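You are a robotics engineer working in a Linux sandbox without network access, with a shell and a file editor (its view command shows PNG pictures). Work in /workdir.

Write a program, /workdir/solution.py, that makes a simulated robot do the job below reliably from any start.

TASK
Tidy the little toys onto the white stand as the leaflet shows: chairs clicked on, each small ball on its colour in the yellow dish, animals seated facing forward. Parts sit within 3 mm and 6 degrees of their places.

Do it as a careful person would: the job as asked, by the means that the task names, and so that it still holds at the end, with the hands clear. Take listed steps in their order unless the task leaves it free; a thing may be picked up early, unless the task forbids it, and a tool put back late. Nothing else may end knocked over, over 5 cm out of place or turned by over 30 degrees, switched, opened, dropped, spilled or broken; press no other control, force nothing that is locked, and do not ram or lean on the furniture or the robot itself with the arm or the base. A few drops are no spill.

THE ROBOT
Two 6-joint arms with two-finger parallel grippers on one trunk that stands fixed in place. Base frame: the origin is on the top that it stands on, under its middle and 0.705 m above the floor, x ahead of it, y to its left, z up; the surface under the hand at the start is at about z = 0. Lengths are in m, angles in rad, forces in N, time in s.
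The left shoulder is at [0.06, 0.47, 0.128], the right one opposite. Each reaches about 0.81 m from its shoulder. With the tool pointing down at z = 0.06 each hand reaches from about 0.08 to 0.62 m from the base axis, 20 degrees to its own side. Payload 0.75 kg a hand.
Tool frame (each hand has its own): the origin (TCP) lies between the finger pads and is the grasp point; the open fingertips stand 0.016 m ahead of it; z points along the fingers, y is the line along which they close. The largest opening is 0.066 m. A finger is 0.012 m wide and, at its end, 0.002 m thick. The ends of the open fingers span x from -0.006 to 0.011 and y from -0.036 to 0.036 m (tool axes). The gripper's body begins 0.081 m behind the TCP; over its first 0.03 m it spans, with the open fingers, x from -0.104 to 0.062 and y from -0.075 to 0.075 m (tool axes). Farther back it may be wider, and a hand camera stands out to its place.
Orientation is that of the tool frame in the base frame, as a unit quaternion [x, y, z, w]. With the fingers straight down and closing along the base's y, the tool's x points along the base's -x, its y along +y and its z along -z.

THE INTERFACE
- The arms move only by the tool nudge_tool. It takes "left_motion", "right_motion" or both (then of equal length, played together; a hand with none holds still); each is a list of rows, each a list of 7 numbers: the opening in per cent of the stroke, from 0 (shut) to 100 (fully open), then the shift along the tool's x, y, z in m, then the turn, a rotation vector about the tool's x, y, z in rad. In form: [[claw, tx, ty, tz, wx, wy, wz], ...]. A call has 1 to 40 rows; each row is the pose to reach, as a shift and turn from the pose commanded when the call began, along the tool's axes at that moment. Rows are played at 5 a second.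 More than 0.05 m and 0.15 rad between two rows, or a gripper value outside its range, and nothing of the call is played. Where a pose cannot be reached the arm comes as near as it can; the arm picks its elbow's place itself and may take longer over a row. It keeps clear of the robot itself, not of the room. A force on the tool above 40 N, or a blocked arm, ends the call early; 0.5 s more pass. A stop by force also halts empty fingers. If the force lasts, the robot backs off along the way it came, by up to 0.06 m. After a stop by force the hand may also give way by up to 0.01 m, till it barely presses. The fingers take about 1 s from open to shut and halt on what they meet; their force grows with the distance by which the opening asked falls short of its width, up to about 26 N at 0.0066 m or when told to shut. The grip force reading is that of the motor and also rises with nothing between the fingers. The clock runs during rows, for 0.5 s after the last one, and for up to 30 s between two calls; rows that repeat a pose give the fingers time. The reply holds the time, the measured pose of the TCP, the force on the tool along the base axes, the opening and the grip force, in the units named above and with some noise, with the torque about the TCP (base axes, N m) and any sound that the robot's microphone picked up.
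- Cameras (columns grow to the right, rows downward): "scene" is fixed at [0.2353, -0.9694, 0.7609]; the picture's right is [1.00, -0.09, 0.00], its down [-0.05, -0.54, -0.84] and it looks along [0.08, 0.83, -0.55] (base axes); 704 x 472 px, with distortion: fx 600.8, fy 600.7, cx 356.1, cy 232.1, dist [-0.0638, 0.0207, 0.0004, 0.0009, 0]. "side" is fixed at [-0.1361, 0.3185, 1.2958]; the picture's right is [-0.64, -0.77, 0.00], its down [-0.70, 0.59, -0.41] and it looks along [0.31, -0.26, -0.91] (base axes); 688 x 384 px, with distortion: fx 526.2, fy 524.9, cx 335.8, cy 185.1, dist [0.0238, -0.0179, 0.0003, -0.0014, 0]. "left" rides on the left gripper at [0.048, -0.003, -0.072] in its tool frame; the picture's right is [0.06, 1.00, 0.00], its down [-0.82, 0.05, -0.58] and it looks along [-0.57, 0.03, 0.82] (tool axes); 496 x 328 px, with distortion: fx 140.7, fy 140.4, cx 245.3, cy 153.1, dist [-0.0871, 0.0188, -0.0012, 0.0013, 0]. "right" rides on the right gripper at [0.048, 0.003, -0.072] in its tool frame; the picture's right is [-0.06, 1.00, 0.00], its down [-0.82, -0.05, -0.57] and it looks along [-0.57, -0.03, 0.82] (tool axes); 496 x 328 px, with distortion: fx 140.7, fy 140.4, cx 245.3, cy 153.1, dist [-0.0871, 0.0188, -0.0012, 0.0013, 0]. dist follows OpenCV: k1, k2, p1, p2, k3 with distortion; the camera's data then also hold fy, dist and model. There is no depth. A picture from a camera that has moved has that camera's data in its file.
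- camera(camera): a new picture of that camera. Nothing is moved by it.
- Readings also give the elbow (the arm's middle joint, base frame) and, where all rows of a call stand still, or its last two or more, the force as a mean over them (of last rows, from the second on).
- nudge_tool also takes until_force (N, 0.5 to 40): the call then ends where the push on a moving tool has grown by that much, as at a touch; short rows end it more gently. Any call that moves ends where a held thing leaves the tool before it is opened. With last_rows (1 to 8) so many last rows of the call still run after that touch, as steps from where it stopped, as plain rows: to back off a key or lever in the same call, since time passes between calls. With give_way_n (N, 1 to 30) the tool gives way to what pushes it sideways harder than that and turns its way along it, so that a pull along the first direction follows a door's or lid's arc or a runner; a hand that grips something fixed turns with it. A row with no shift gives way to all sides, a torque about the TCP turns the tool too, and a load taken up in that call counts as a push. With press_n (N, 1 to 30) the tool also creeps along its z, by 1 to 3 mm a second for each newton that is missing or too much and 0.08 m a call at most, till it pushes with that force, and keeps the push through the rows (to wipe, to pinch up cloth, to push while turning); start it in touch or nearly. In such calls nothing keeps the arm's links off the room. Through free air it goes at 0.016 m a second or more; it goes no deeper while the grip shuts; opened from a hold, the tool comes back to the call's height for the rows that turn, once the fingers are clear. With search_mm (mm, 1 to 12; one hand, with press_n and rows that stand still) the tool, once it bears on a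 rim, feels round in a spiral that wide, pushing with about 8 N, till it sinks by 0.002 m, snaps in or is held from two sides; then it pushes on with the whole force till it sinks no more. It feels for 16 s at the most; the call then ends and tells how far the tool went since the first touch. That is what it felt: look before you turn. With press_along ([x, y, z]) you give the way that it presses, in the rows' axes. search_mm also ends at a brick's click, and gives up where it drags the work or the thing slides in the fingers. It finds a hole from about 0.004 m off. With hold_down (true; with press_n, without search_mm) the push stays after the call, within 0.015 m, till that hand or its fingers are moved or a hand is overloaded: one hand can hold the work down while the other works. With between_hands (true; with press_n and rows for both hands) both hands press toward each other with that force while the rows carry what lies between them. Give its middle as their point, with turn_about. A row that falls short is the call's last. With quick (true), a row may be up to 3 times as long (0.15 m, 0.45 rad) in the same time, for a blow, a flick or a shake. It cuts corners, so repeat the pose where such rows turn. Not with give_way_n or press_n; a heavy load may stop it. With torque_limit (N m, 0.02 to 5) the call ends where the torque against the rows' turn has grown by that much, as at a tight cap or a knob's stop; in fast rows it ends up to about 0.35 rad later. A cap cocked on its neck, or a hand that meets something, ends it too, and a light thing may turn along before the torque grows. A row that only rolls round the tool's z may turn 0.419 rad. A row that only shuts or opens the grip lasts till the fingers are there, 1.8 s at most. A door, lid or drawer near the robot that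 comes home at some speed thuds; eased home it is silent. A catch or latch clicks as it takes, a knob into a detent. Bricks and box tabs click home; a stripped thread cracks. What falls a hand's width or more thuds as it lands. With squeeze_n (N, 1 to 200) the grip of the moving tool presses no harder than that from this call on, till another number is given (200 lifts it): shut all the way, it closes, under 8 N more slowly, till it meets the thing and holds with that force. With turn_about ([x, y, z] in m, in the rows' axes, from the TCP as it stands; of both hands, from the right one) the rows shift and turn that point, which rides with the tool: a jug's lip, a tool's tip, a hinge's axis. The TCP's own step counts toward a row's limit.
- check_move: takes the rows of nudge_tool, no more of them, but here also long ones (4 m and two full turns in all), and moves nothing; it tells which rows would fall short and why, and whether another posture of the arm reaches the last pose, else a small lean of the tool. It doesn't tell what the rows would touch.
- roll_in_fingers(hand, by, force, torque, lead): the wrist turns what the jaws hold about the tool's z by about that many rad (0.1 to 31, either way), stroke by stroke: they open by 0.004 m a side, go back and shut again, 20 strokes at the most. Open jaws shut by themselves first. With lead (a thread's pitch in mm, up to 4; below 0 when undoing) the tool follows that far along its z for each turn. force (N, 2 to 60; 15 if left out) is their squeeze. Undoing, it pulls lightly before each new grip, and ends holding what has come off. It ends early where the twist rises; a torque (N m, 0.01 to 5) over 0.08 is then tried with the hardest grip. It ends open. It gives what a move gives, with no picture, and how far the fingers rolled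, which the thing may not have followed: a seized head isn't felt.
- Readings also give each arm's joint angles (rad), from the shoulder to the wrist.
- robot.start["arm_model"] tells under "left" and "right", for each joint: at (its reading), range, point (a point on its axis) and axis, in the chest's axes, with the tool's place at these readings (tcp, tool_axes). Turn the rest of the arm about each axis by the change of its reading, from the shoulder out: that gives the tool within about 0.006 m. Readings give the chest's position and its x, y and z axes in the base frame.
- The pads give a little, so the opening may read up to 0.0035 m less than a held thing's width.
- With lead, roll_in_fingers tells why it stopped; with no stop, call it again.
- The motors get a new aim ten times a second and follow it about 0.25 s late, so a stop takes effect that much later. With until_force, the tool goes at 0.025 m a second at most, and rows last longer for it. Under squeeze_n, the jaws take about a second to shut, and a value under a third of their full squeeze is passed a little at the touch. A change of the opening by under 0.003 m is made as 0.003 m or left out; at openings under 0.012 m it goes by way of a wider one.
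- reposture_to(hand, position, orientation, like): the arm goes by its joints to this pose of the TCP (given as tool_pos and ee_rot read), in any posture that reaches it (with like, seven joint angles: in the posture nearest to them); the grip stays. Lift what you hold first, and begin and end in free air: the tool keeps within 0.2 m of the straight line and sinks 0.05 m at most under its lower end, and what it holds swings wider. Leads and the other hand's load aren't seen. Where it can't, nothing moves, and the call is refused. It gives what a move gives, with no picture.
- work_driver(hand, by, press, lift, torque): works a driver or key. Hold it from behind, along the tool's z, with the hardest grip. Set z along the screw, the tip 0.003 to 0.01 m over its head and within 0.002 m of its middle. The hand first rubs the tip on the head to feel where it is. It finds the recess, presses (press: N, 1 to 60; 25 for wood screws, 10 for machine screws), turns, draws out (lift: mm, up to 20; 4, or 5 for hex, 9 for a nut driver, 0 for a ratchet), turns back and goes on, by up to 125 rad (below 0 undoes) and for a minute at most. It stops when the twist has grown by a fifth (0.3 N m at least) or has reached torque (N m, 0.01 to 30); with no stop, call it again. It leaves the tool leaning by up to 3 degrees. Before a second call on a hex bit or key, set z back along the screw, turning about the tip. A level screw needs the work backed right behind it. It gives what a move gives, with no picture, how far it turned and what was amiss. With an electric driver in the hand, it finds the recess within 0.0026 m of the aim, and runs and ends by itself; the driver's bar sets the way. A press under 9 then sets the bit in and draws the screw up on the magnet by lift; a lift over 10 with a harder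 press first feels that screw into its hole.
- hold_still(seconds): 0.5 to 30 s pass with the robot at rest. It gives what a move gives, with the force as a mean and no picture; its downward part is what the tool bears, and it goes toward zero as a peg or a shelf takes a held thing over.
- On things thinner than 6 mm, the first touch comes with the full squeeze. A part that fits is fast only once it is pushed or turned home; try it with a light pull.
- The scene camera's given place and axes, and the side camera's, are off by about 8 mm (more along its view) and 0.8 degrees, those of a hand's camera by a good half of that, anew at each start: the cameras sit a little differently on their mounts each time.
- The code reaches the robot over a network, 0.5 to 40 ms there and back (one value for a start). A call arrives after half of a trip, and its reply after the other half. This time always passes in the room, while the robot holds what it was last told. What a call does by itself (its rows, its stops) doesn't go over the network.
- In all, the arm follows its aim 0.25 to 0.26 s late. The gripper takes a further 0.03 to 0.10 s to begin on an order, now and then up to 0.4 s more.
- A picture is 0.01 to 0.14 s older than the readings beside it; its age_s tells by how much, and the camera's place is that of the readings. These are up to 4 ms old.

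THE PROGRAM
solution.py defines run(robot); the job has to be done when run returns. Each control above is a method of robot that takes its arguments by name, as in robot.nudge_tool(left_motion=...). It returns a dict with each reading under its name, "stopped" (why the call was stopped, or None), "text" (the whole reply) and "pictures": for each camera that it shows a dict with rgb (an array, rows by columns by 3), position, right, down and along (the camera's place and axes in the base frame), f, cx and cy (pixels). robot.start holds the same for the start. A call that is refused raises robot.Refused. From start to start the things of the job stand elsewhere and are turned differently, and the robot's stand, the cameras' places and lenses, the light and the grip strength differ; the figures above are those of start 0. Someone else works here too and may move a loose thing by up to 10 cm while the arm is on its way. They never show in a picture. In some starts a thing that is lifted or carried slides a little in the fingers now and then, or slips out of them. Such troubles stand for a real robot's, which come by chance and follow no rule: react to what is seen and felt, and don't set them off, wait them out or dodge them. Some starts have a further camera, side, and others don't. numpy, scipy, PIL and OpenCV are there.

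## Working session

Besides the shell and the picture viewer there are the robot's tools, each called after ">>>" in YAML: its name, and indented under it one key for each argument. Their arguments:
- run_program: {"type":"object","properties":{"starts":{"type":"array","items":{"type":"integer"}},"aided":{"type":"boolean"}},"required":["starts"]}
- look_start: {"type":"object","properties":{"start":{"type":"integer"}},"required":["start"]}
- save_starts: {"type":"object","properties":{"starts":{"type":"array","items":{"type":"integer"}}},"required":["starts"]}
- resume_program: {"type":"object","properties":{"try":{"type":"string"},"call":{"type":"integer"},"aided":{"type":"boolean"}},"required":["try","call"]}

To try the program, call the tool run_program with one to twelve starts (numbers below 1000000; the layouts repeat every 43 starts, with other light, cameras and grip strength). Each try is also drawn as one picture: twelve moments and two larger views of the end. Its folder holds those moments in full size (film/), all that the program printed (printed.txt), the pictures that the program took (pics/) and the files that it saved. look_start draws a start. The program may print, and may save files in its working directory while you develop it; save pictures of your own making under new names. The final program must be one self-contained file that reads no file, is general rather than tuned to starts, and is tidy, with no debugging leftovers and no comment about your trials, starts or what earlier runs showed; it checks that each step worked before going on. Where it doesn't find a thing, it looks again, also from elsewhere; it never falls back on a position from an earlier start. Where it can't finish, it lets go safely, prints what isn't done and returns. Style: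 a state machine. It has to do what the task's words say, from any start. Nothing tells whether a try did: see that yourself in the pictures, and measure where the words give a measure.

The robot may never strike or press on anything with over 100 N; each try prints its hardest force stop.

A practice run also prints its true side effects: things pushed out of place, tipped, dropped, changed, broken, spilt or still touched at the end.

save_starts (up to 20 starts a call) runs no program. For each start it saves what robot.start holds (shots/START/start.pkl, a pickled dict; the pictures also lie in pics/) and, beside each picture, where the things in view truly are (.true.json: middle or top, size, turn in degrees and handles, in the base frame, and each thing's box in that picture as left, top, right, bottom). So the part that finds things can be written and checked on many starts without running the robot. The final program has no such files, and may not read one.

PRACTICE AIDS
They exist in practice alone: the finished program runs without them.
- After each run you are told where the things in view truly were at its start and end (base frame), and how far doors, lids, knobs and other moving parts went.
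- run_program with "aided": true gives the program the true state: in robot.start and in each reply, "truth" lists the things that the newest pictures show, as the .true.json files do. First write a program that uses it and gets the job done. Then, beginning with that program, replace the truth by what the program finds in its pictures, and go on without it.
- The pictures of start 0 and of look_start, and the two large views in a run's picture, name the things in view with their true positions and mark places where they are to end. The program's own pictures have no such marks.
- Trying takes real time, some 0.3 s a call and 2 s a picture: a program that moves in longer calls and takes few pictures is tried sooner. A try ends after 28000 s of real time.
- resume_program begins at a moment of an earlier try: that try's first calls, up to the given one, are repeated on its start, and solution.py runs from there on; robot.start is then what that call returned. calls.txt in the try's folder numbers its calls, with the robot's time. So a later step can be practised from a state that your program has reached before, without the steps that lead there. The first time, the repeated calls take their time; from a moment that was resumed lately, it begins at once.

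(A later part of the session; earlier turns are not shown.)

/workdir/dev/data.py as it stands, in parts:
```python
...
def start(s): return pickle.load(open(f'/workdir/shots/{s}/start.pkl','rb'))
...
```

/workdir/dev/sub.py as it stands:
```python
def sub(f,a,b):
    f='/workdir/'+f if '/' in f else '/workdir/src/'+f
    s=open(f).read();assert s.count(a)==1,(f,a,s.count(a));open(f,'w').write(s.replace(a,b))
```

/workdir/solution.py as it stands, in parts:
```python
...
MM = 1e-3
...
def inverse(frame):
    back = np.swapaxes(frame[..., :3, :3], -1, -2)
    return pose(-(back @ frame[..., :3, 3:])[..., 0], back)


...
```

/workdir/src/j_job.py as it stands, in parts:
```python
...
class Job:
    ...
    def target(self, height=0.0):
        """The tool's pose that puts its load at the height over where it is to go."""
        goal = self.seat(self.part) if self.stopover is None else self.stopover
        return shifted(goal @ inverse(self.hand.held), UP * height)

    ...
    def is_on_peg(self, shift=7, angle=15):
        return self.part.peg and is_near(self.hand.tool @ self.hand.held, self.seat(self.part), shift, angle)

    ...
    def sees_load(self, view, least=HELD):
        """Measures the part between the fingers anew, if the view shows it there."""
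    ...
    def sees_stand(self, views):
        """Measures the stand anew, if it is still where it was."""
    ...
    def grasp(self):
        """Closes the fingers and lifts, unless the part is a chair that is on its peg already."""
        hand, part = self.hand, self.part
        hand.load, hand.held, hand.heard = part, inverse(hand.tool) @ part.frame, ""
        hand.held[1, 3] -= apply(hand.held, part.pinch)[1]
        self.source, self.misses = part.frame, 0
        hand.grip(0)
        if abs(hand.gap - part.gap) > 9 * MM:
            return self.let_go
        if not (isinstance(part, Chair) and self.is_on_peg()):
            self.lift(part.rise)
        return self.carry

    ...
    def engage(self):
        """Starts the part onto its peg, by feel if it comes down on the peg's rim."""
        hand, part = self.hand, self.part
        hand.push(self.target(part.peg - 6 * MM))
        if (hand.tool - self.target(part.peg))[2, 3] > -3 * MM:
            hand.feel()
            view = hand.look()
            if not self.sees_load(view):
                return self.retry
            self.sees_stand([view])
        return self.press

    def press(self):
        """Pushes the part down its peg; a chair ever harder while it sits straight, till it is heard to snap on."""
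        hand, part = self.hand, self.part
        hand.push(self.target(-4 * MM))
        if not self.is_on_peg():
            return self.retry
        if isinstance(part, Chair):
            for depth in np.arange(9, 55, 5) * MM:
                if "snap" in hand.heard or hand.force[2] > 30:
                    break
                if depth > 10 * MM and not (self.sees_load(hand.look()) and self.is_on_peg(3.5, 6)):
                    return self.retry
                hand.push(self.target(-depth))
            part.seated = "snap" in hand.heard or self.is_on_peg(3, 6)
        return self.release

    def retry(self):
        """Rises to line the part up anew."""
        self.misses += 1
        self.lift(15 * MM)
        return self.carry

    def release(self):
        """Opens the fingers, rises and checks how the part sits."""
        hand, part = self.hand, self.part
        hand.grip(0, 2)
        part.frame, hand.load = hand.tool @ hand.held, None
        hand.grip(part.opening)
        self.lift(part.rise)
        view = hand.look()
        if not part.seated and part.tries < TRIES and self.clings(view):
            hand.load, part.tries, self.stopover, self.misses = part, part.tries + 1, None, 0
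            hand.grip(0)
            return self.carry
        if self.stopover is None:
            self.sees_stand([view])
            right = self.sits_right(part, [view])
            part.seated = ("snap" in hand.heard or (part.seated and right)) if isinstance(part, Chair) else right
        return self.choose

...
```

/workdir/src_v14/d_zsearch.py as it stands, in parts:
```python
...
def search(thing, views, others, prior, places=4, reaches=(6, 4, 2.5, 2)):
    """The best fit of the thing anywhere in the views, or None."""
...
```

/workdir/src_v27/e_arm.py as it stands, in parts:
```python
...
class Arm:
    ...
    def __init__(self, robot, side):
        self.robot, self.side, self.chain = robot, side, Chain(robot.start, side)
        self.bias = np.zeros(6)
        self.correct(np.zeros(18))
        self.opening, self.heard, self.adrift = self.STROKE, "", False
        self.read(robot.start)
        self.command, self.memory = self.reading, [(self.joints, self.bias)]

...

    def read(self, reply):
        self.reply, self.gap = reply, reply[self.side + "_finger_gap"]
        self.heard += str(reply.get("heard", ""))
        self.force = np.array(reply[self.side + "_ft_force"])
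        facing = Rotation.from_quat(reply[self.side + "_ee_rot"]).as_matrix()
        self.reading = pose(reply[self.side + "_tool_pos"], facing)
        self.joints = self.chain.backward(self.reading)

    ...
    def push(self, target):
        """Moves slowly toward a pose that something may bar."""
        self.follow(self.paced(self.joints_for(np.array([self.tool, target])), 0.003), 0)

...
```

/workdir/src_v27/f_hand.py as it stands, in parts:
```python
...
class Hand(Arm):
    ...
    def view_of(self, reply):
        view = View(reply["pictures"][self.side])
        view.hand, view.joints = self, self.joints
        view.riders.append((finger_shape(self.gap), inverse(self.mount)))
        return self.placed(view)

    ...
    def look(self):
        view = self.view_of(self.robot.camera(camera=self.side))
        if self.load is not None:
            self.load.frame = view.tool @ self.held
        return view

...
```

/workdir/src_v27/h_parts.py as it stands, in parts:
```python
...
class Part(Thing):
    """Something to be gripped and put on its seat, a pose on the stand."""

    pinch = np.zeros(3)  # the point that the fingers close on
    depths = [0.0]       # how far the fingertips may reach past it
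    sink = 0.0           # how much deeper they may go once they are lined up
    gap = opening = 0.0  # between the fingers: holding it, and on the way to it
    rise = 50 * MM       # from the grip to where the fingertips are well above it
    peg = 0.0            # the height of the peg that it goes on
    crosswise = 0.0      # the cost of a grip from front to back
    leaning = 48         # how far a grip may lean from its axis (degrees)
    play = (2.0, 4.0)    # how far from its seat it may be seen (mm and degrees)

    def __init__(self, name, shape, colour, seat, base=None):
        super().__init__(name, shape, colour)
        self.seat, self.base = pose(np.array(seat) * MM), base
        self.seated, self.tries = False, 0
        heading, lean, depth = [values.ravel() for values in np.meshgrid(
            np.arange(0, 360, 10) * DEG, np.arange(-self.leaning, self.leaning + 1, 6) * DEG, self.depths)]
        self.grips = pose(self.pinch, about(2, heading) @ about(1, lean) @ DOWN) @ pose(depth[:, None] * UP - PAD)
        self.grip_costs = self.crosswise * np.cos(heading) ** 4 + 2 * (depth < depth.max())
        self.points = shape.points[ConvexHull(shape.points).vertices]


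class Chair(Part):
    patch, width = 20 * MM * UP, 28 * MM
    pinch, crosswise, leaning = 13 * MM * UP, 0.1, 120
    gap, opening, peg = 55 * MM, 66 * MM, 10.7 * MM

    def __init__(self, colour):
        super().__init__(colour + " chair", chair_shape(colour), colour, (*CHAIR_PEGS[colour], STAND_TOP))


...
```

>>> run_program:
  starts: [1031,1024,1010,1021,1023,6]
  aided: true

```text
start 1031: the program ran to its end; ended at 409 s after 163 calls; force stops 0; side effects: none; picture: runs/030_start1031/film.png
truly, at the start (base frame, m): white toy stand middle [0.374, 0.057, 0.022], turned -115.0 degrees; little yellow dish middle [0.28, 0.375, 0.017], turned -65.0 degrees; small pink spiky ball middle [0.284, -0.126, 0.029], turned -31.0 degrees; small blue spiky ball middle [0.198, 0.075, 0.024], turned 3.0 degrees; small green spiky ball middle [0.352, -0.205, 0.029], turned 132.0 degrees; little brown bear middle [0.405, -0.203, 0.042], turned -75.0 degrees; little white rabbit middle [0.245, -0.21, 0.052], turned 150.0 degrees; little red chair middle [0.324, 0.245, 0.028], turned -78.0 degrees; little blue chair middle [0.159, 0.23, 0.023], turned -47.0 degrees; tray of little toys middle [0.35, -0.172, 0.007], turned -90.0 degrees; green stacking ring middle [0.365, -0.315, 0.009], turned -90.0 degrees; yellow stacking ring middle [0.5, -0.325, 0.061], turned -90.0 degrees; orange stacking ring middle [0.5, -0.325, 0.043], turned -90.0 degrees; blue stacking ring middle [0.285, -0.37, 0.009], turned -90.0 degrees; red stacking ring middle [0.5, -0.325, 0.025], turned -90.0 degrees; ring stacker middle [0.5, -0.325, 0.072], turned -90.0 degrees
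truly, at the end (base frame, m): white toy stand middle [0.373, 0.058, 0.022], turned -115.0 degrees; little yellow dish middle [0.28, 0.375, 0.017], turned -65.0 degrees; small pink spiky ball middle [0.284, -0.126, 0.029], turned -31.0 degrees; small blue spiky ball middle [0.198, 0.075, 0.024], turned 3.0 degrees; small green spiky ball middle [0.352, -0.205, 0.029], turned 132.0 degrees; little brown bear middle [0.405, -0.203, 0.042], turned -75.0 degrees; little white rabbit middle [0.245, -0.21, 0.052], turned 150.0 degrees; little red chair middle [0.451, 0.069, 0.05], turned -114.0 degrees; little blue chair middle [0.416, -0.007, 0.05], turned -115.0 degrees; blue stacking ring middle [0.285, -0.37, 0.009], turned -90.0 degrees; red cube block middle [0.33, -0.44, 0.016], turned -90.0 degrees; blue cylinder block middle [0.308, -0.493, 0.019], turned -73.0 degrees; tray of little chairs middle [0.28, 0.325, 0.007], turned -90.0 degrees; green stacking ring middle [0.365, -0.315, 0.009], turned -90.0 degrees; yellow triangle block middle [0.335, -0.543, 0.019], turned -56.0 degrees; shape sorter lid middle [0.463, -0.515, 0.089], turned to -0.0 degrees (shut 0.0, open 115.0)
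truly, parts that move: shape sorter lid turns from 0 (shut) to 115 (open) degrees: -0 at the start, -0 to -0 on the way, -0 at the end; left birch drawer slides from 0 (shut) to 304 (open) mm: 0 at the start, 0 to 0 on the way, 0 at the end; top grey drawer slides from 0 (shut) to 296 (open) mm: 0 at the start, 0 to 0 on the way, 0 at the end
Not in place: dish, blue ball, pink ball, green ball, rabbit, bear

start 1024: the program ran to its end; ended at 276 s after 108 calls; force stops 0; side effects: none; picture: runs/030_start1024/film.png
truly, at the start (base frame, m): white toy stand middle [0.291, 0.074, 0.022], turned -82.0 degrees; little yellow dish middle [0.278, 0.371, 0.017], turned -65.0 degrees; small pink spiky ball middle [0.215, -0.192, 0.029], turned 60.0 degrees; small blue spiky ball middle [0.429, -0.168, 0.029], turned -65.0 degrees; small green spiky ball middle [0.35, -0.142, 0.03], turned -90.0 degrees; little brown bear middle [0.475, -0.003, 0.037], turned -1.0 degrees; little white rabbit middle [0.424, -0.218, 0.052], turned 66.0 degrees; little red chair middle [0.323, 0.222, 0.028], turned 140.0 degrees; little blue chair middle [0.234, 0.241, 0.028], turned -110.0 degrees; tray of little toys middle [0.35, -0.172, 0.007], turned -90.0 degrees; green stacking ring middle [0.365, -0.315, 0.009], turned -90.0 degrees; tray of little chairs middle [0.278, 0.321, 0.007], turned -90.0 degrees; blue stacking ring middle [0.285, -0.37, 0.009], turned -90.0 degrees; yellow stacking ring middle [0.5, -0.325, 0.061], turned -90.0 degrees; orange stacking ring middle [0.5, -0.325, 0.043], turned -90.0 degrees; red stacking ring middle [0.5, -0.325, 0.025], turned -90.0 degrees
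truly, at the end (base frame, m): white toy stand middle [0.289, 0.075, 0.022], turned -82.0 degrees; little yellow dish middle [0.278, 0.371, 0.017], turned -65.0 degrees; small pink spiky ball middle [0.215, -0.192, 0.029], turned 60.0 degrees; small blue spiky ball middle [0.429, -0.168, 0.029], turned -65.0 degrees; small green spiky ball middle [0.35, -0.142, 0.03], turned -90.0 degrees; little brown bear middle [0.475, -0.003, 0.037], turned -1.0 degrees; little white rabbit middle [0.424, -0.218, 0.052], turned 66.0 degrees; little red chair middle [0.349, 0.126, 0.05], turned -82.0 degrees; little blue chair middle [0.361, 0.043, 0.05], turned -82.0 degrees; blue stacking ring middle [0.285, -0.37, 0.009], turned -90.0 degrees; red cube block middle [0.33, -0.44, 0.016], turned -90.0 degrees; tray of little chairs middle [0.278, 0.321, 0.007], turned -90.0 degrees; blue cylinder block middle [0.308, -0.493, 0.019], turned -73.0 degrees; green stacking ring middle [0.365, -0.315, 0.009], turned -90.0 degrees; shape sorter lid middle [0.463, -0.515, 0.089], turned to -0.0 degrees (shut 0.0, open 115.0); green hexagon block middle [0.308, -0.599, 0.019], turned -39.0 degrees
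truly, parts that move: shape sorter lid turns from 0 (shut) to 115 (open) degrees: -0 at the start, -0 to -0 on the way, -0 at the end; left birch drawer slides from 0 (shut) to 304 (open) mm: 0 at the start, 0 to 0 on the way, 0 at the end; top grey drawer slides from 0 (shut) to 296 (open) mm: 0 at the start, 0 to 0 on the way, 0 at the end
Not in place: dish, blue ball, pink ball, green ball, rabbit, bear

start 1010: the program ran to its end; ended at 292 s after 103 calls; force stops 0; side effects: none; picture: runs/030_start1010/film.png
truly, at the start (base frame, m): white toy stand middle [0.359, 0.03, 0.022], turned 93.0 degrees; little yellow dish middle [0.268, 0.373, 0.017], turned -67.0 degrees; small pink spiky ball middle [0.068, -0.185, 0.024], turned -89.0 degrees; small blue spiky ball middle [0.29, -0.202, 0.03], turned -90.0 degrees; small green spiky ball middle [0.381, -0.194, 0.029], turned 4.0 degrees; little brown bear middle [0.478, -0.22, 0.042], turned -70.0 degrees; little white rabbit middle [0.465, -0.141, 0.052], turned -102.0 degrees; little red chair middle [0.229, 0.226, 0.028], turned 119.0 degrees; little blue chair middle [0.166, 0.13, 0.023], turned -180.0 degrees; tray of little toys middle [0.35, -0.172, 0.007], turned -90.0 degrees; green stacking ring middle [0.365, -0.315, 0.009], turned -90.0 degrees; blue stacking ring middle [0.285, -0.37, 0.009], turned -90.0 degrees; yellow stacking ring middle [0.5, -0.325, 0.061], turned -90.0 degrees; orange stacking ring middle [0.5, -0.325, 0.043], turned -90.0 degrees; toy corner leaflet middle [0.641, -0.032, 0.133], turned -88.0 degrees; tray of little chairs middle [0.266, 0.323, 0.007], turned -92.0 degrees
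truly, at the end (base frame, m): white toy stand middle [0.358, 0.029, 0.022], turned 93.0 degrees; little yellow dish middle [0.268, 0.373, 0.017], turned -67.0 degrees; small pink spiky ball middle [0.068, -0.185, 0.024], turned -89.0 degrees; small blue spiky ball middle [0.29, -0.202, 0.03], turned -90.0 degrees; small green spiky ball middle [0.381, -0.194, 0.029], turned 4.0 degrees; little brown bear middle [0.478, -0.22, 0.042], turned -70.0 degrees; little white rabbit middle [0.465, -0.141, 0.052], turned -102.0 degrees; little red chair middle [0.295, -0.016, 0.05], turned 93.0 degrees; little blue chair middle [0.29, 0.068, 0.05], turned 93.0 degrees; blue stacking ring middle [0.285, -0.37, 0.009], turned -90.0 degrees; tray of little chairs middle [0.266, 0.323, 0.007], turned -92.0 degrees; red cube block middle [0.33, -0.44, 0.016], turned -90.0 degrees; blue cylinder block middle [0.308, -0.493, 0.019], turned -73.0 degrees; yellow triangle block middle [0.335, -0.543, 0.019], turned -56.0 degrees; green stacking ring middle [0.365, -0.315, 0.009], turned -90.0 degrees; shape sorter lid middle [0.463, -0.515, 0.089], turned to -0.0 degrees (shut 0.0, open 115.0)
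truly, parts that move: shape sorter lid turns from 0 (shut) to 115 (open) degrees: -0 at the start, -0 to -0 on the way, -0 at the end; left birch drawer slides from 0 (shut) to 304 (open) mm: 0 at the start, 0 to 0 on the way, 0 at the end; top grey drawer slides from 0 (shut) to 296 (open) mm: 0 at the start, 0 to 0 on the way, 0 at the end
Not in place: dish, blue ball, pink ball, green ball, rabbit, bear

start 1021: the program ran to its end; ended at 350 s after 118 calls; force stops 0; side effects: none; picture: runs/030_start1021/film.png
truly, at the start (base frame, m): white toy stand middle [0.363, 0.049, 0.022], turned 85.0 degrees; little yellow dish middle [0.261, 0.348, 0.017], turned -60.0 degrees; small pink spiky ball middle [0.332, -0.223, 0.029], turned 18.0 degrees; small blue spiky ball middle [0.257, -0.221, 0.029], turned -97.0 degrees; small green spiky ball middle [0.322, -0.13, 0.029], turned 132.0 degrees; little brown bear middle [0.472, -0.217, 0.042], turned 73.0 degrees; little white rabbit middle [0.404, -0.139, 0.052], turned 26.0 degrees; little red chair middle [0.315, 0.222, 0.028], turned -73.0 degrees; little blue chair middle [0.155, 0.165, 0.023], turned -52.0 degrees; tray of little toys middle [0.35, -0.172, 0.007], turned -90.0 degrees; green stacking ring middle [0.365, -0.315, 0.009], turned -90.0 degrees; yellow stacking ring middle [0.5, -0.325, 0.061], turned -90.0 degrees; blue stacking ring middle [0.285, -0.37, 0.009], turned -90.0 degrees; orange stacking ring middle [0.5, -0.325, 0.043], turned -90.0 degrees; tray of little chairs middle [0.265, 0.298, 0.007], turned -85.0 degrees; red stacking ring middle [0.5, -0.325, 0.025], turned -90.0 degrees
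truly, at the end (base frame, m): white toy stand middle [0.363, 0.049, 0.022], turned 85.0 degrees; little yellow dish middle [0.261, 0.348, 0.017], turned -60.0 degrees; small pink spiky ball middle [0.332, -0.223, 0.029], turned 18.0 degrees; small blue spiky ball middle [0.257, -0.221, 0.029], turned -97.0 degrees; small green spiky ball middle [0.322, -0.13, 0.029], turned 132.0 degrees; little brown bear middle [0.472, -0.217, 0.042], turned 73.0 degrees; little white rabbit middle [0.404, -0.139, 0.052], turned 26.0 degrees; little red chair middle [0.293, 0.013, 0.05], turned 84.0 degrees; little blue chair middle [0.301, 0.097, 0.05], turned 84.0 degrees; blue stacking ring middle [0.285, -0.37, 0.009], turned -90.0 degrees; red cube block middle [0.33, -0.44, 0.016], turned -90.0 degrees; blue cylinder block middle [0.308, -0.493, 0.019], turned -73.0 degrees; tray of little chairs middle [0.265, 0.298, 0.007], turned -85.0 degrees; yellow triangle block middle [0.335, -0.543, 0.019], turned -56.0 degrees; green stacking ring middle [0.365, -0.315, 0.009], turned -90.0 degrees; shape sorter lid middle [0.463, -0.515, 0.089], turned to -0.0 degrees (shut 0.0, open 115.0)
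truly, parts that move: shape sorter lid turns from 0 (shut) to 115 (open) degrees: -0 at the start, -0 to -0 on the way, -0 at the end; left birch drawer slides from 0 (shut) to 304 (open) mm: 0 at the start, 0 to 0 on the way, 0 at the end; top grey drawer slides from 0 (shut) to 296 (open) mm: 0 at the start, 0 to 0 on the way, 0 at the end
Not in place: dish, blue ball, pink ball, green ball, rabbit, bear

start 1023: the program ran to its end; ended at 328 s after 124 calls; force stops 1, the hardest at 44 N; side effects: none; picture: runs/030_start1023/film.png
truly, at the start (base frame, m): white toy stand middle [0.359, 0.044, 0.022], turned 86.0 degrees; little yellow dish middle [0.275, 0.368, 0.017], turned -80.0 degrees; small pink spiky ball middle [0.204, 0.018, 0.024], turned 98.0 degrees; small blue spiky ball middle [0.217, -0.21, 0.029], turned -140.0 degrees; small green spiky ball middle [0.323, -0.127, 0.029], turned -79.0 degrees; little brown bear middle [0.427, -0.216, 0.042], turned 15.0 degrees; little white rabbit middle [0.451, -0.14, 0.052], turned 84.0 degrees; little red chair middle [0.283, 0.231, 0.028], turned -93.0 degrees; little blue chair middle [0.198, 0.254, 0.028], turned -125.0 degrees; tray of little toys middle [0.35, -0.172, 0.007], turned -90.0 degrees; green stacking ring middle [0.365, -0.315, 0.009], turned -90.0 degrees; tray of little chairs middle [0.262, 0.32, 0.007], turned -105.0 degrees; yellow stacking ring middle [0.5, -0.325, 0.061], turned -90.0 degrees; orange stacking ring middle [0.5, -0.325, 0.043], turned -90.0 degrees; blue stacking ring middle [0.285, -0.37, 0.009], turned -90.0 degrees; red stacking ring middle [0.5, -0.325, 0.025], turned -90.0 degrees
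truly, at the end (base frame, m): white toy stand middle [0.354, 0.047, 0.022], turned 86.0 degrees; little yellow dish middle [0.275, 0.368, 0.017], turned -80.0 degrees; small pink spiky ball middle [0.204, 0.018, 0.024], turned 98.0 degrees; small blue spiky ball middle [0.217, -0.21, 0.029], turned -140.0 degrees; small green spiky ball middle [0.323, -0.127, 0.029], turned -79.0 degrees; little brown bear middle [0.427, -0.216, 0.042], turned 15.0 degrees; little white rabbit middle [0.451, -0.14, 0.052], turned 84.0 degrees; little red chair middle [0.285, 0.01, 0.05], turned 88.0 degrees; little blue chair middle [0.29, 0.093, 0.05], turned 87.0 degrees; blue stacking ring middle [0.285, -0.37, 0.009], turned -90.0 degrees; red cube block middle [0.33, -0.44, 0.016], turned -90.0 degrees; blue cylinder block middle [0.308, -0.493, 0.019], turned -73.0 degrees; tray of little chairs middle [0.262, 0.32, 0.007], turned -105.0 degrees; green stacking ring middle [0.365, -0.315, 0.009], turned -90.0 degrees; yellow triangle block middle [0.335, -0.543, 0.019], turned -56.0 degrees; shape sorter lid middle [0.463, -0.515, 0.089], turned to -0.0 degrees (shut 0.0, open 115.0)
truly, parts that move: shape sorter lid turns from 0 (shut) to 115 (open) degrees: -0 at the start, -0 to -0 on the way, -0 at the end; left birch drawer slides from 0 (shut) to 304 (open) mm: 0 at the start, 0 to 0 on the way, 0 at the end; top grey drawer slides from 0 (shut) to 296 (open) mm: 0 at the start, 0 to 0 on the way, 0 at the end
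Not in place: dish, blue ball, pink ball, green ball, rabbit, bear

start 6: the program ran to its end; ended at 327 s after 111 calls; force stops 0; side effects: none; picture: runs/030_start6/film.png
truly, at the start (base frame, m): white toy stand middle [0.343, 0.033, 0.022], turned -172.0 degrees; little yellow dish middle [0.28, 0.375, 0.017], turned -65.0 degrees; small pink spiky ball middle [0.434, -0.135, 0.029], turned -92.0 degrees; small blue spiky ball middle [0.29, -0.202, 0.03], turned -90.0 degrees; small green spiky ball middle [0.35, -0.142, 0.03], turned -90.0 degrees; little brown bear middle [0.405, -0.203, 0.042], turned -75.0 degrees; little white rabbit middle [0.483, 0.074, 0.047], turned -89.0 degrees; little red chair middle [0.19, 0.138, 0.023], turned 90.0 degrees; little blue chair middle [0.236, 0.245, 0.028], turned -110.0 degrees; tray of little toys middle [0.35, -0.172, 0.007], turned -90.0 degrees; green stacking ring middle [0.365, -0.315, 0.009], turned -90.0 degrees; yellow stacking ring middle [0.5, -0.325, 0.061], turned -90.0 degrees; orange stacking ring middle [0.5, -0.325, 0.043], turned -90.0 degrees; tray of little chairs middle [0.28, 0.325, 0.007], turned -90.0 degrees; blue stacking ring middle [0.285, -0.37, 0.009], turned -90.0 degrees; red stacking ring middle [0.5, -0.325, 0.025], turned -90.0 degrees
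truly, at the end (base frame, m): white toy stand middle [0.342, 0.033, 0.022], turned -172.0 degrees; little yellow dish middle [0.28, 0.375, 0.017], turned -65.0 degrees; small pink spiky ball middle [0.434, -0.135, 0.029], turned -92.0 degrees; small blue spiky ball middle [0.29, -0.202, 0.03], turned -90.0 degrees; small green spiky ball middle [0.35, -0.142, 0.03], turned -90.0 degrees; little brown bear middle [0.405, -0.203, 0.042], turned -75.0 degrees; little white rabbit middle [0.483, 0.074, 0.047], turned -89.0 degrees; little red chair middle [0.393, -0.026, 0.05], turned -172.0 degrees; little blue chair middle [0.31, -0.038, 0.05], turned -174.0 degrees; blue stacking ring middle [0.285, -0.37, 0.009], turned -90.0 degrees; red cube block middle [0.33, -0.44, 0.016], turned -90.0 degrees; blue cylinder block middle [0.308, -0.493, 0.019], turned -73.0 degrees; tray of little chairs middle [0.28, 0.325, 0.007], turned -90.0 degrees; green stacking ring middle [0.365, -0.315, 0.009], turned -90.0 degrees; yellow triangle block middle [0.335, -0.543, 0.019], turned -56.0 degrees; shape sorter lid middle [0.463, -0.515, 0.089], turned to -0.0 degrees (shut 0.0, open 115.0)
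truly, parts that move: shape sorter lid turns from 0 (shut) to 115 (open) degrees: -0 at the start, -0 to -0 on the way, -0 at the end
Not in place: dish, blue ball, pink ball, green ball, rabbit, bear
```

```bash
cd /workdir && for d in runs/030_*; do echo $d $(grep -c "HEARD.*snap" $d/notes.txt) snaps $(grep EVENTS $d/notes.txt | sed 's/ chair//g'); done; echo; awk '/^ENGAGE/{p=1} /^PLAN/{p=0} p' runs/030_start1023/notes.txt | cut -c1-170 | grep -v "settle\|^LOWER" | head -50
```

```text
runs/030_start1010 2 snaps EVENTS ['feel:blue']
runs/030_start1021 2 snaps EVENTS ['find:red']
runs/030_start1023 2 snaps EVENTS ['feel:blue', 'recover:blue', 'feel:red']
runs/030_start1024 2 snaps EVENTS ['feel:blue']
runs/030_start1031 2 snaps EVENTS ['feel:blue', 'retry:blue', 'feel:blue', 'feel:red']
runs/030_start6 2 snaps EVENTS ['feel:blue', 'feel:red']

ENGAGE blue chair left call 73 t 222
   push from [-0.  -0.   8.7 -0.2 -0.1  0.2] to [-0.1 -0.7  7.2 -0.6 -0.2 -0.2] f [ 0.  -0.1  6.1]
   call 75 HEARD None STOPPED stopped in row 2 (left hand): it sank and bears again, or is held from two sides; the commanded pose is now the measured one
   FEEL to [-1.7 -1.3  0.8 -1.1 -0.8  0.1] ['the left tool went since the first touch: [-0.0008, 0.0003, -0.01]', 'stopped in row 2 (left hand): it sank and bears again, 
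   fit blue chair sc 0.73 sup 0.78 n 147 [ 1.   1.7  0.3 -0.   0.6 -0.3] 
PRESS blue chair left call 76 t 231
   push from [-0.4  0.3  4.9 -1.  -0.2 -0.1] to [-0.2  0.2  4.9 -0.8  0.1 -0.1] f [0.4 1.9 4.1]
   push from [-0.2  0.2  9.9 -0.8  0.1 -0.1] to [-0.2  0.2  9.9 -0.9  0.   0. ] f [-1.2  1.9 11.4]
   fit blue chair sc 0.73 sup 0.79 n 147 [ 0.1 -0.   0.1 -0.  -0.4  0.1] 
   push from [-0.3  0.2 14.9 -0.9 -0.4  0.1] to [-0.3  0.3 15.  -1.2 -0.3  0.1] f [-3.9  5.7 14.8]
   fit blue chair sc 0.73 sup 0.78 n 150 [-0.   0.2  0.   0.3  0.2 -0. ] 
   push from [-0.2  0.4 20.  -0.9 -0.1  0. ] to [-0.4  0.6 20.1 -1.4 -0.4 -0. ] f [-2.5  3.9 24.4]
   fit blue chair sc 0.73 sup 0.78 n 151 [-0.1  0.1 -0.   0.2  0.2 -0.1] 
   call 84 HEARD None STOPPED stopped in row 12 (left hand): the force on the tool passed its limit at 44 N (the readings are from after the stop); the commanded pose is 
RECOVER blue chair left call 84 t 245
CARRY blue chair left call 84 t 245
PRESS blue chair left call 84 t 245
   call 86 HEARD snap STOPPED None
   push from [-0.5  0.9  5.5 -1.7 -0.6 -0.1] to [-0.4  0.   4.8 -0.3  0.1 -0.1] f [ 0.1  0.3 11.9]
RELEASE blue chair left call 86 t 248
   stand True [-1.2  1.9 -0.3  0.   0.  -0.3]
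   fit blue chair sc 0.71 sup 0.76 n 116  EST [-0.5  0.6  0.   0.2 -0.2 -0.6] TRUE [-0.6 -0.1 -0.4] yaw 1 tilt 0
ENGAGE red chair left call 115 t 306
   push from [ 0.2 -0.1  8.3 -0.7  1.  -0.1] to [ 0.4 -2.2  6.1 -1.1 -0.4 -0.2] f [ 1.6 -6.   3.5]
   call 117 HEARD snap STOPPED stopped in row 2 (left hand): it sank and bears again, or is held from two sides; the commanded pose is now the measured one
   FEEL to [ 1.4  2.  -0.9 -1.3  0.6 -0.2] ['the left tool went since the first touch: [0.0012, 0.0044, -0.0118]', 'stopped in row 2 (left hand): it sank and bears again,
   fit red chair sc 0.63 sup 0.75 n 86 [-0.7 -3.7 -1.7 -3.5 -0.1 -3. ] 
PRESS red chair left call 118 t 314
   MOVED 119 white toy stand [0.358, 0.046, 0.022] [0.354, 0.048, 0.024] 87.0 2
   MOVED 119 little blue chair [0.296, 0.094, 0.05] [0.291, 0.094, 0.051] 87.0 2
   push from [ 1.   0.3  1.3 -4.8  0.6 -3.3] to [-1.5 -0.4  5.4 -0.7 -0.6 -0.1] f [-1.9  5.2 -7. ]
RELEASE red chair left call 119 t 316
   stand True [-3.8  0.8 -0.4  0.1  0.1  1.2]
   fit red chair sc 0.74 sup 0.83 n 95  EST [-0.1  0.5 -0.7  0.9  0.2  0. ] TRUE [ 0.3  0.3 -0.4] yaw 2 tilt 0
FINISH red chair left call 123 t 321
FINAL blue chair tries 1 True TRUE [-0.6  1.1 -0.4] yaw 1 tilt 0
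FINAL red chair tries 1 True TRUE [ 0.3  0.3 -0.4] yaw 2 tilt 0
FINAL dish tries 0 False TRUE [314.7 139.2 -22.4] yaw -166 tilt 0
FINAL blue ball tries 0 False TRUE [-298.   175.2  -26.8]
FINAL pink ball tries 0 False TRUE [ -7.3 204.1 -31.8]
FINAL green ball tries 0 False TRUE [-175.7   19.8  -26.8]
FINAL rabbit tries 0 False TRUE [-221.8 -172.1  -44.4] yaw -2 tilt 0
FINAL bear tries 0 False TRUE [-215.3 -153.4  -44.4] yaw -71 tilt 0
EVENTS ['feel:blue chair', 'recover:blue chair', 'feel:red chair']
END real 413 s, cpu 51 s, clock 328, 377 MB (-1, -1) (-1, -1)
```

```bash
cd /workdir && python - <<'E'
import sys,re;sys.path.insert(0,'dev')
from sub import sub
s=open('src/j_job.py').read()
a=s.index('    def press(self):');b=s.index('    def retry(self):')
sub('j_job.py',s[a:b],'''    def press(self):
        """Pushes the part down its peg; a chair ever harder while it sits straight, till it is heard to snap on."""
        hand, part = self.hand, self.part
        for depth in part.pushes:
            if hand.snapped or hand.force[2] > 30:
                break
            if depth > 10 * MM and not (self.sees_load(hand.look()) and self.is_on_peg(3.5, 6)):
                return self.retry
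            hand.push(self.target(-depth))
            if not (hand.snapped or self.is_on_peg()):
                return self.retry
        part.seated = isinstance(part, Chair) and (hand.snapped or self.is_on_peg(3, 6))
        return self.release

''')
sub('j_job.py','''            if not self.sees_load(view):
                return self.retry
            self.sees_stand([view])
''','''            if not (self.sees_load(view) or hand.snapped):
                return self.retry
            self.sees_stand([view])
''')
sub('j_job.py','''("snap" in hand.heard or (part.seated and right))''','''(hand.snapped or (part.seated and right))''')
sub('j_job.py','''hand.load, hand.held, hand.heard = part, inverse(hand.tool) @ part.frame, ""''','''hand.load, hand.held, hand.snapped = part, inverse(hand.tool) @ part.frame, False''')
sub('e_arm.py','''self.opening, self.heard, self.adrift = self.STROKE, "", False''','''self.opening, self.snapped, self.adrift = self.STROKE, False, False''')
sub('e_arm.py','''    def read(self, reply):
        self.reply, self.gap = reply, reply[self.side + "_finger_gap"]
        self.heard += str(reply.get("heard", ""))
''','''    def listen(self, reply):
        self.snapped |= "snap" in str(reply.get("heard", ""))

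    def read(self, reply):
        self.listen(reply)
        self.reply, self.gap = reply, reply[self.side + "_finger_gap"]
''')
sub('f_hand.py','''        view = self.view_of(self.robot.camera(camera=self.side))
''','''        reply = self.robot.camera(camera=self.side)
        self.listen(reply)
        view = self.view_of(reply)
''')
sub('h_parts.py','''    crosswise = 0.0      #''','''    pushes = [4 * MM]    # how far past its seat the hand aims to press it down that peg, one after the other
    crosswise = 0.0      #''')
sub('h_parts.py','''    gap, opening, peg = 55 * MM, 66 * MM, 10.7 * MM
''','''    gap, opening, peg, pushes = 55 * MM, 66 * MM, 10.7 * MM, np.arange(4, 55, 5) * MM
''')
E
grep -n "heard" src/*.py; python build.py && awk 'length>120' solution.py; diff <(cat src_v27/*.py) solution.py | grep -c '^[<>]'
python - <<'E'
# where the snap was heard in the logged runs, and the chair's true height once let go
import re,glob,collections
c=collections.Counter()
for f in sorted(glob.glob('/workdir/runs/02[346]_*/notes.txt')+glob.glob('/workdir/runs/030_*/notes.txt')):
    t=open(f).read()
    for m in re.finditer(r'HEARD snap[^\n]*\n([^\n]*)',t):
        st=re.findall(r'\n([A-Z_]+) ',t[:m.start()])[-1]
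        z=re.search(r'to \[([^\]]*)\]',m.group(1))
        c[st,'feel' if 'FEEL' in m.group(1) else 'push']+=1
        if st=='ENGAGE' and 'FEEL' not in m.group(1):print(f.split('/')[3],m.group(1)[:130])
print(c)
E
```

```text
src/e_arm.py:77:        self.snapped |= "snap" in str(reply.get("heard", ""))
src/j_job.py:398:        """Pushes the part down its peg; a chair ever harder while it sits straight, till it is heard to snap on."""
1731 lines
44
Counter({('PRESS', 'push'): 50, ('ENGAGE', 'feel'): 30})
```

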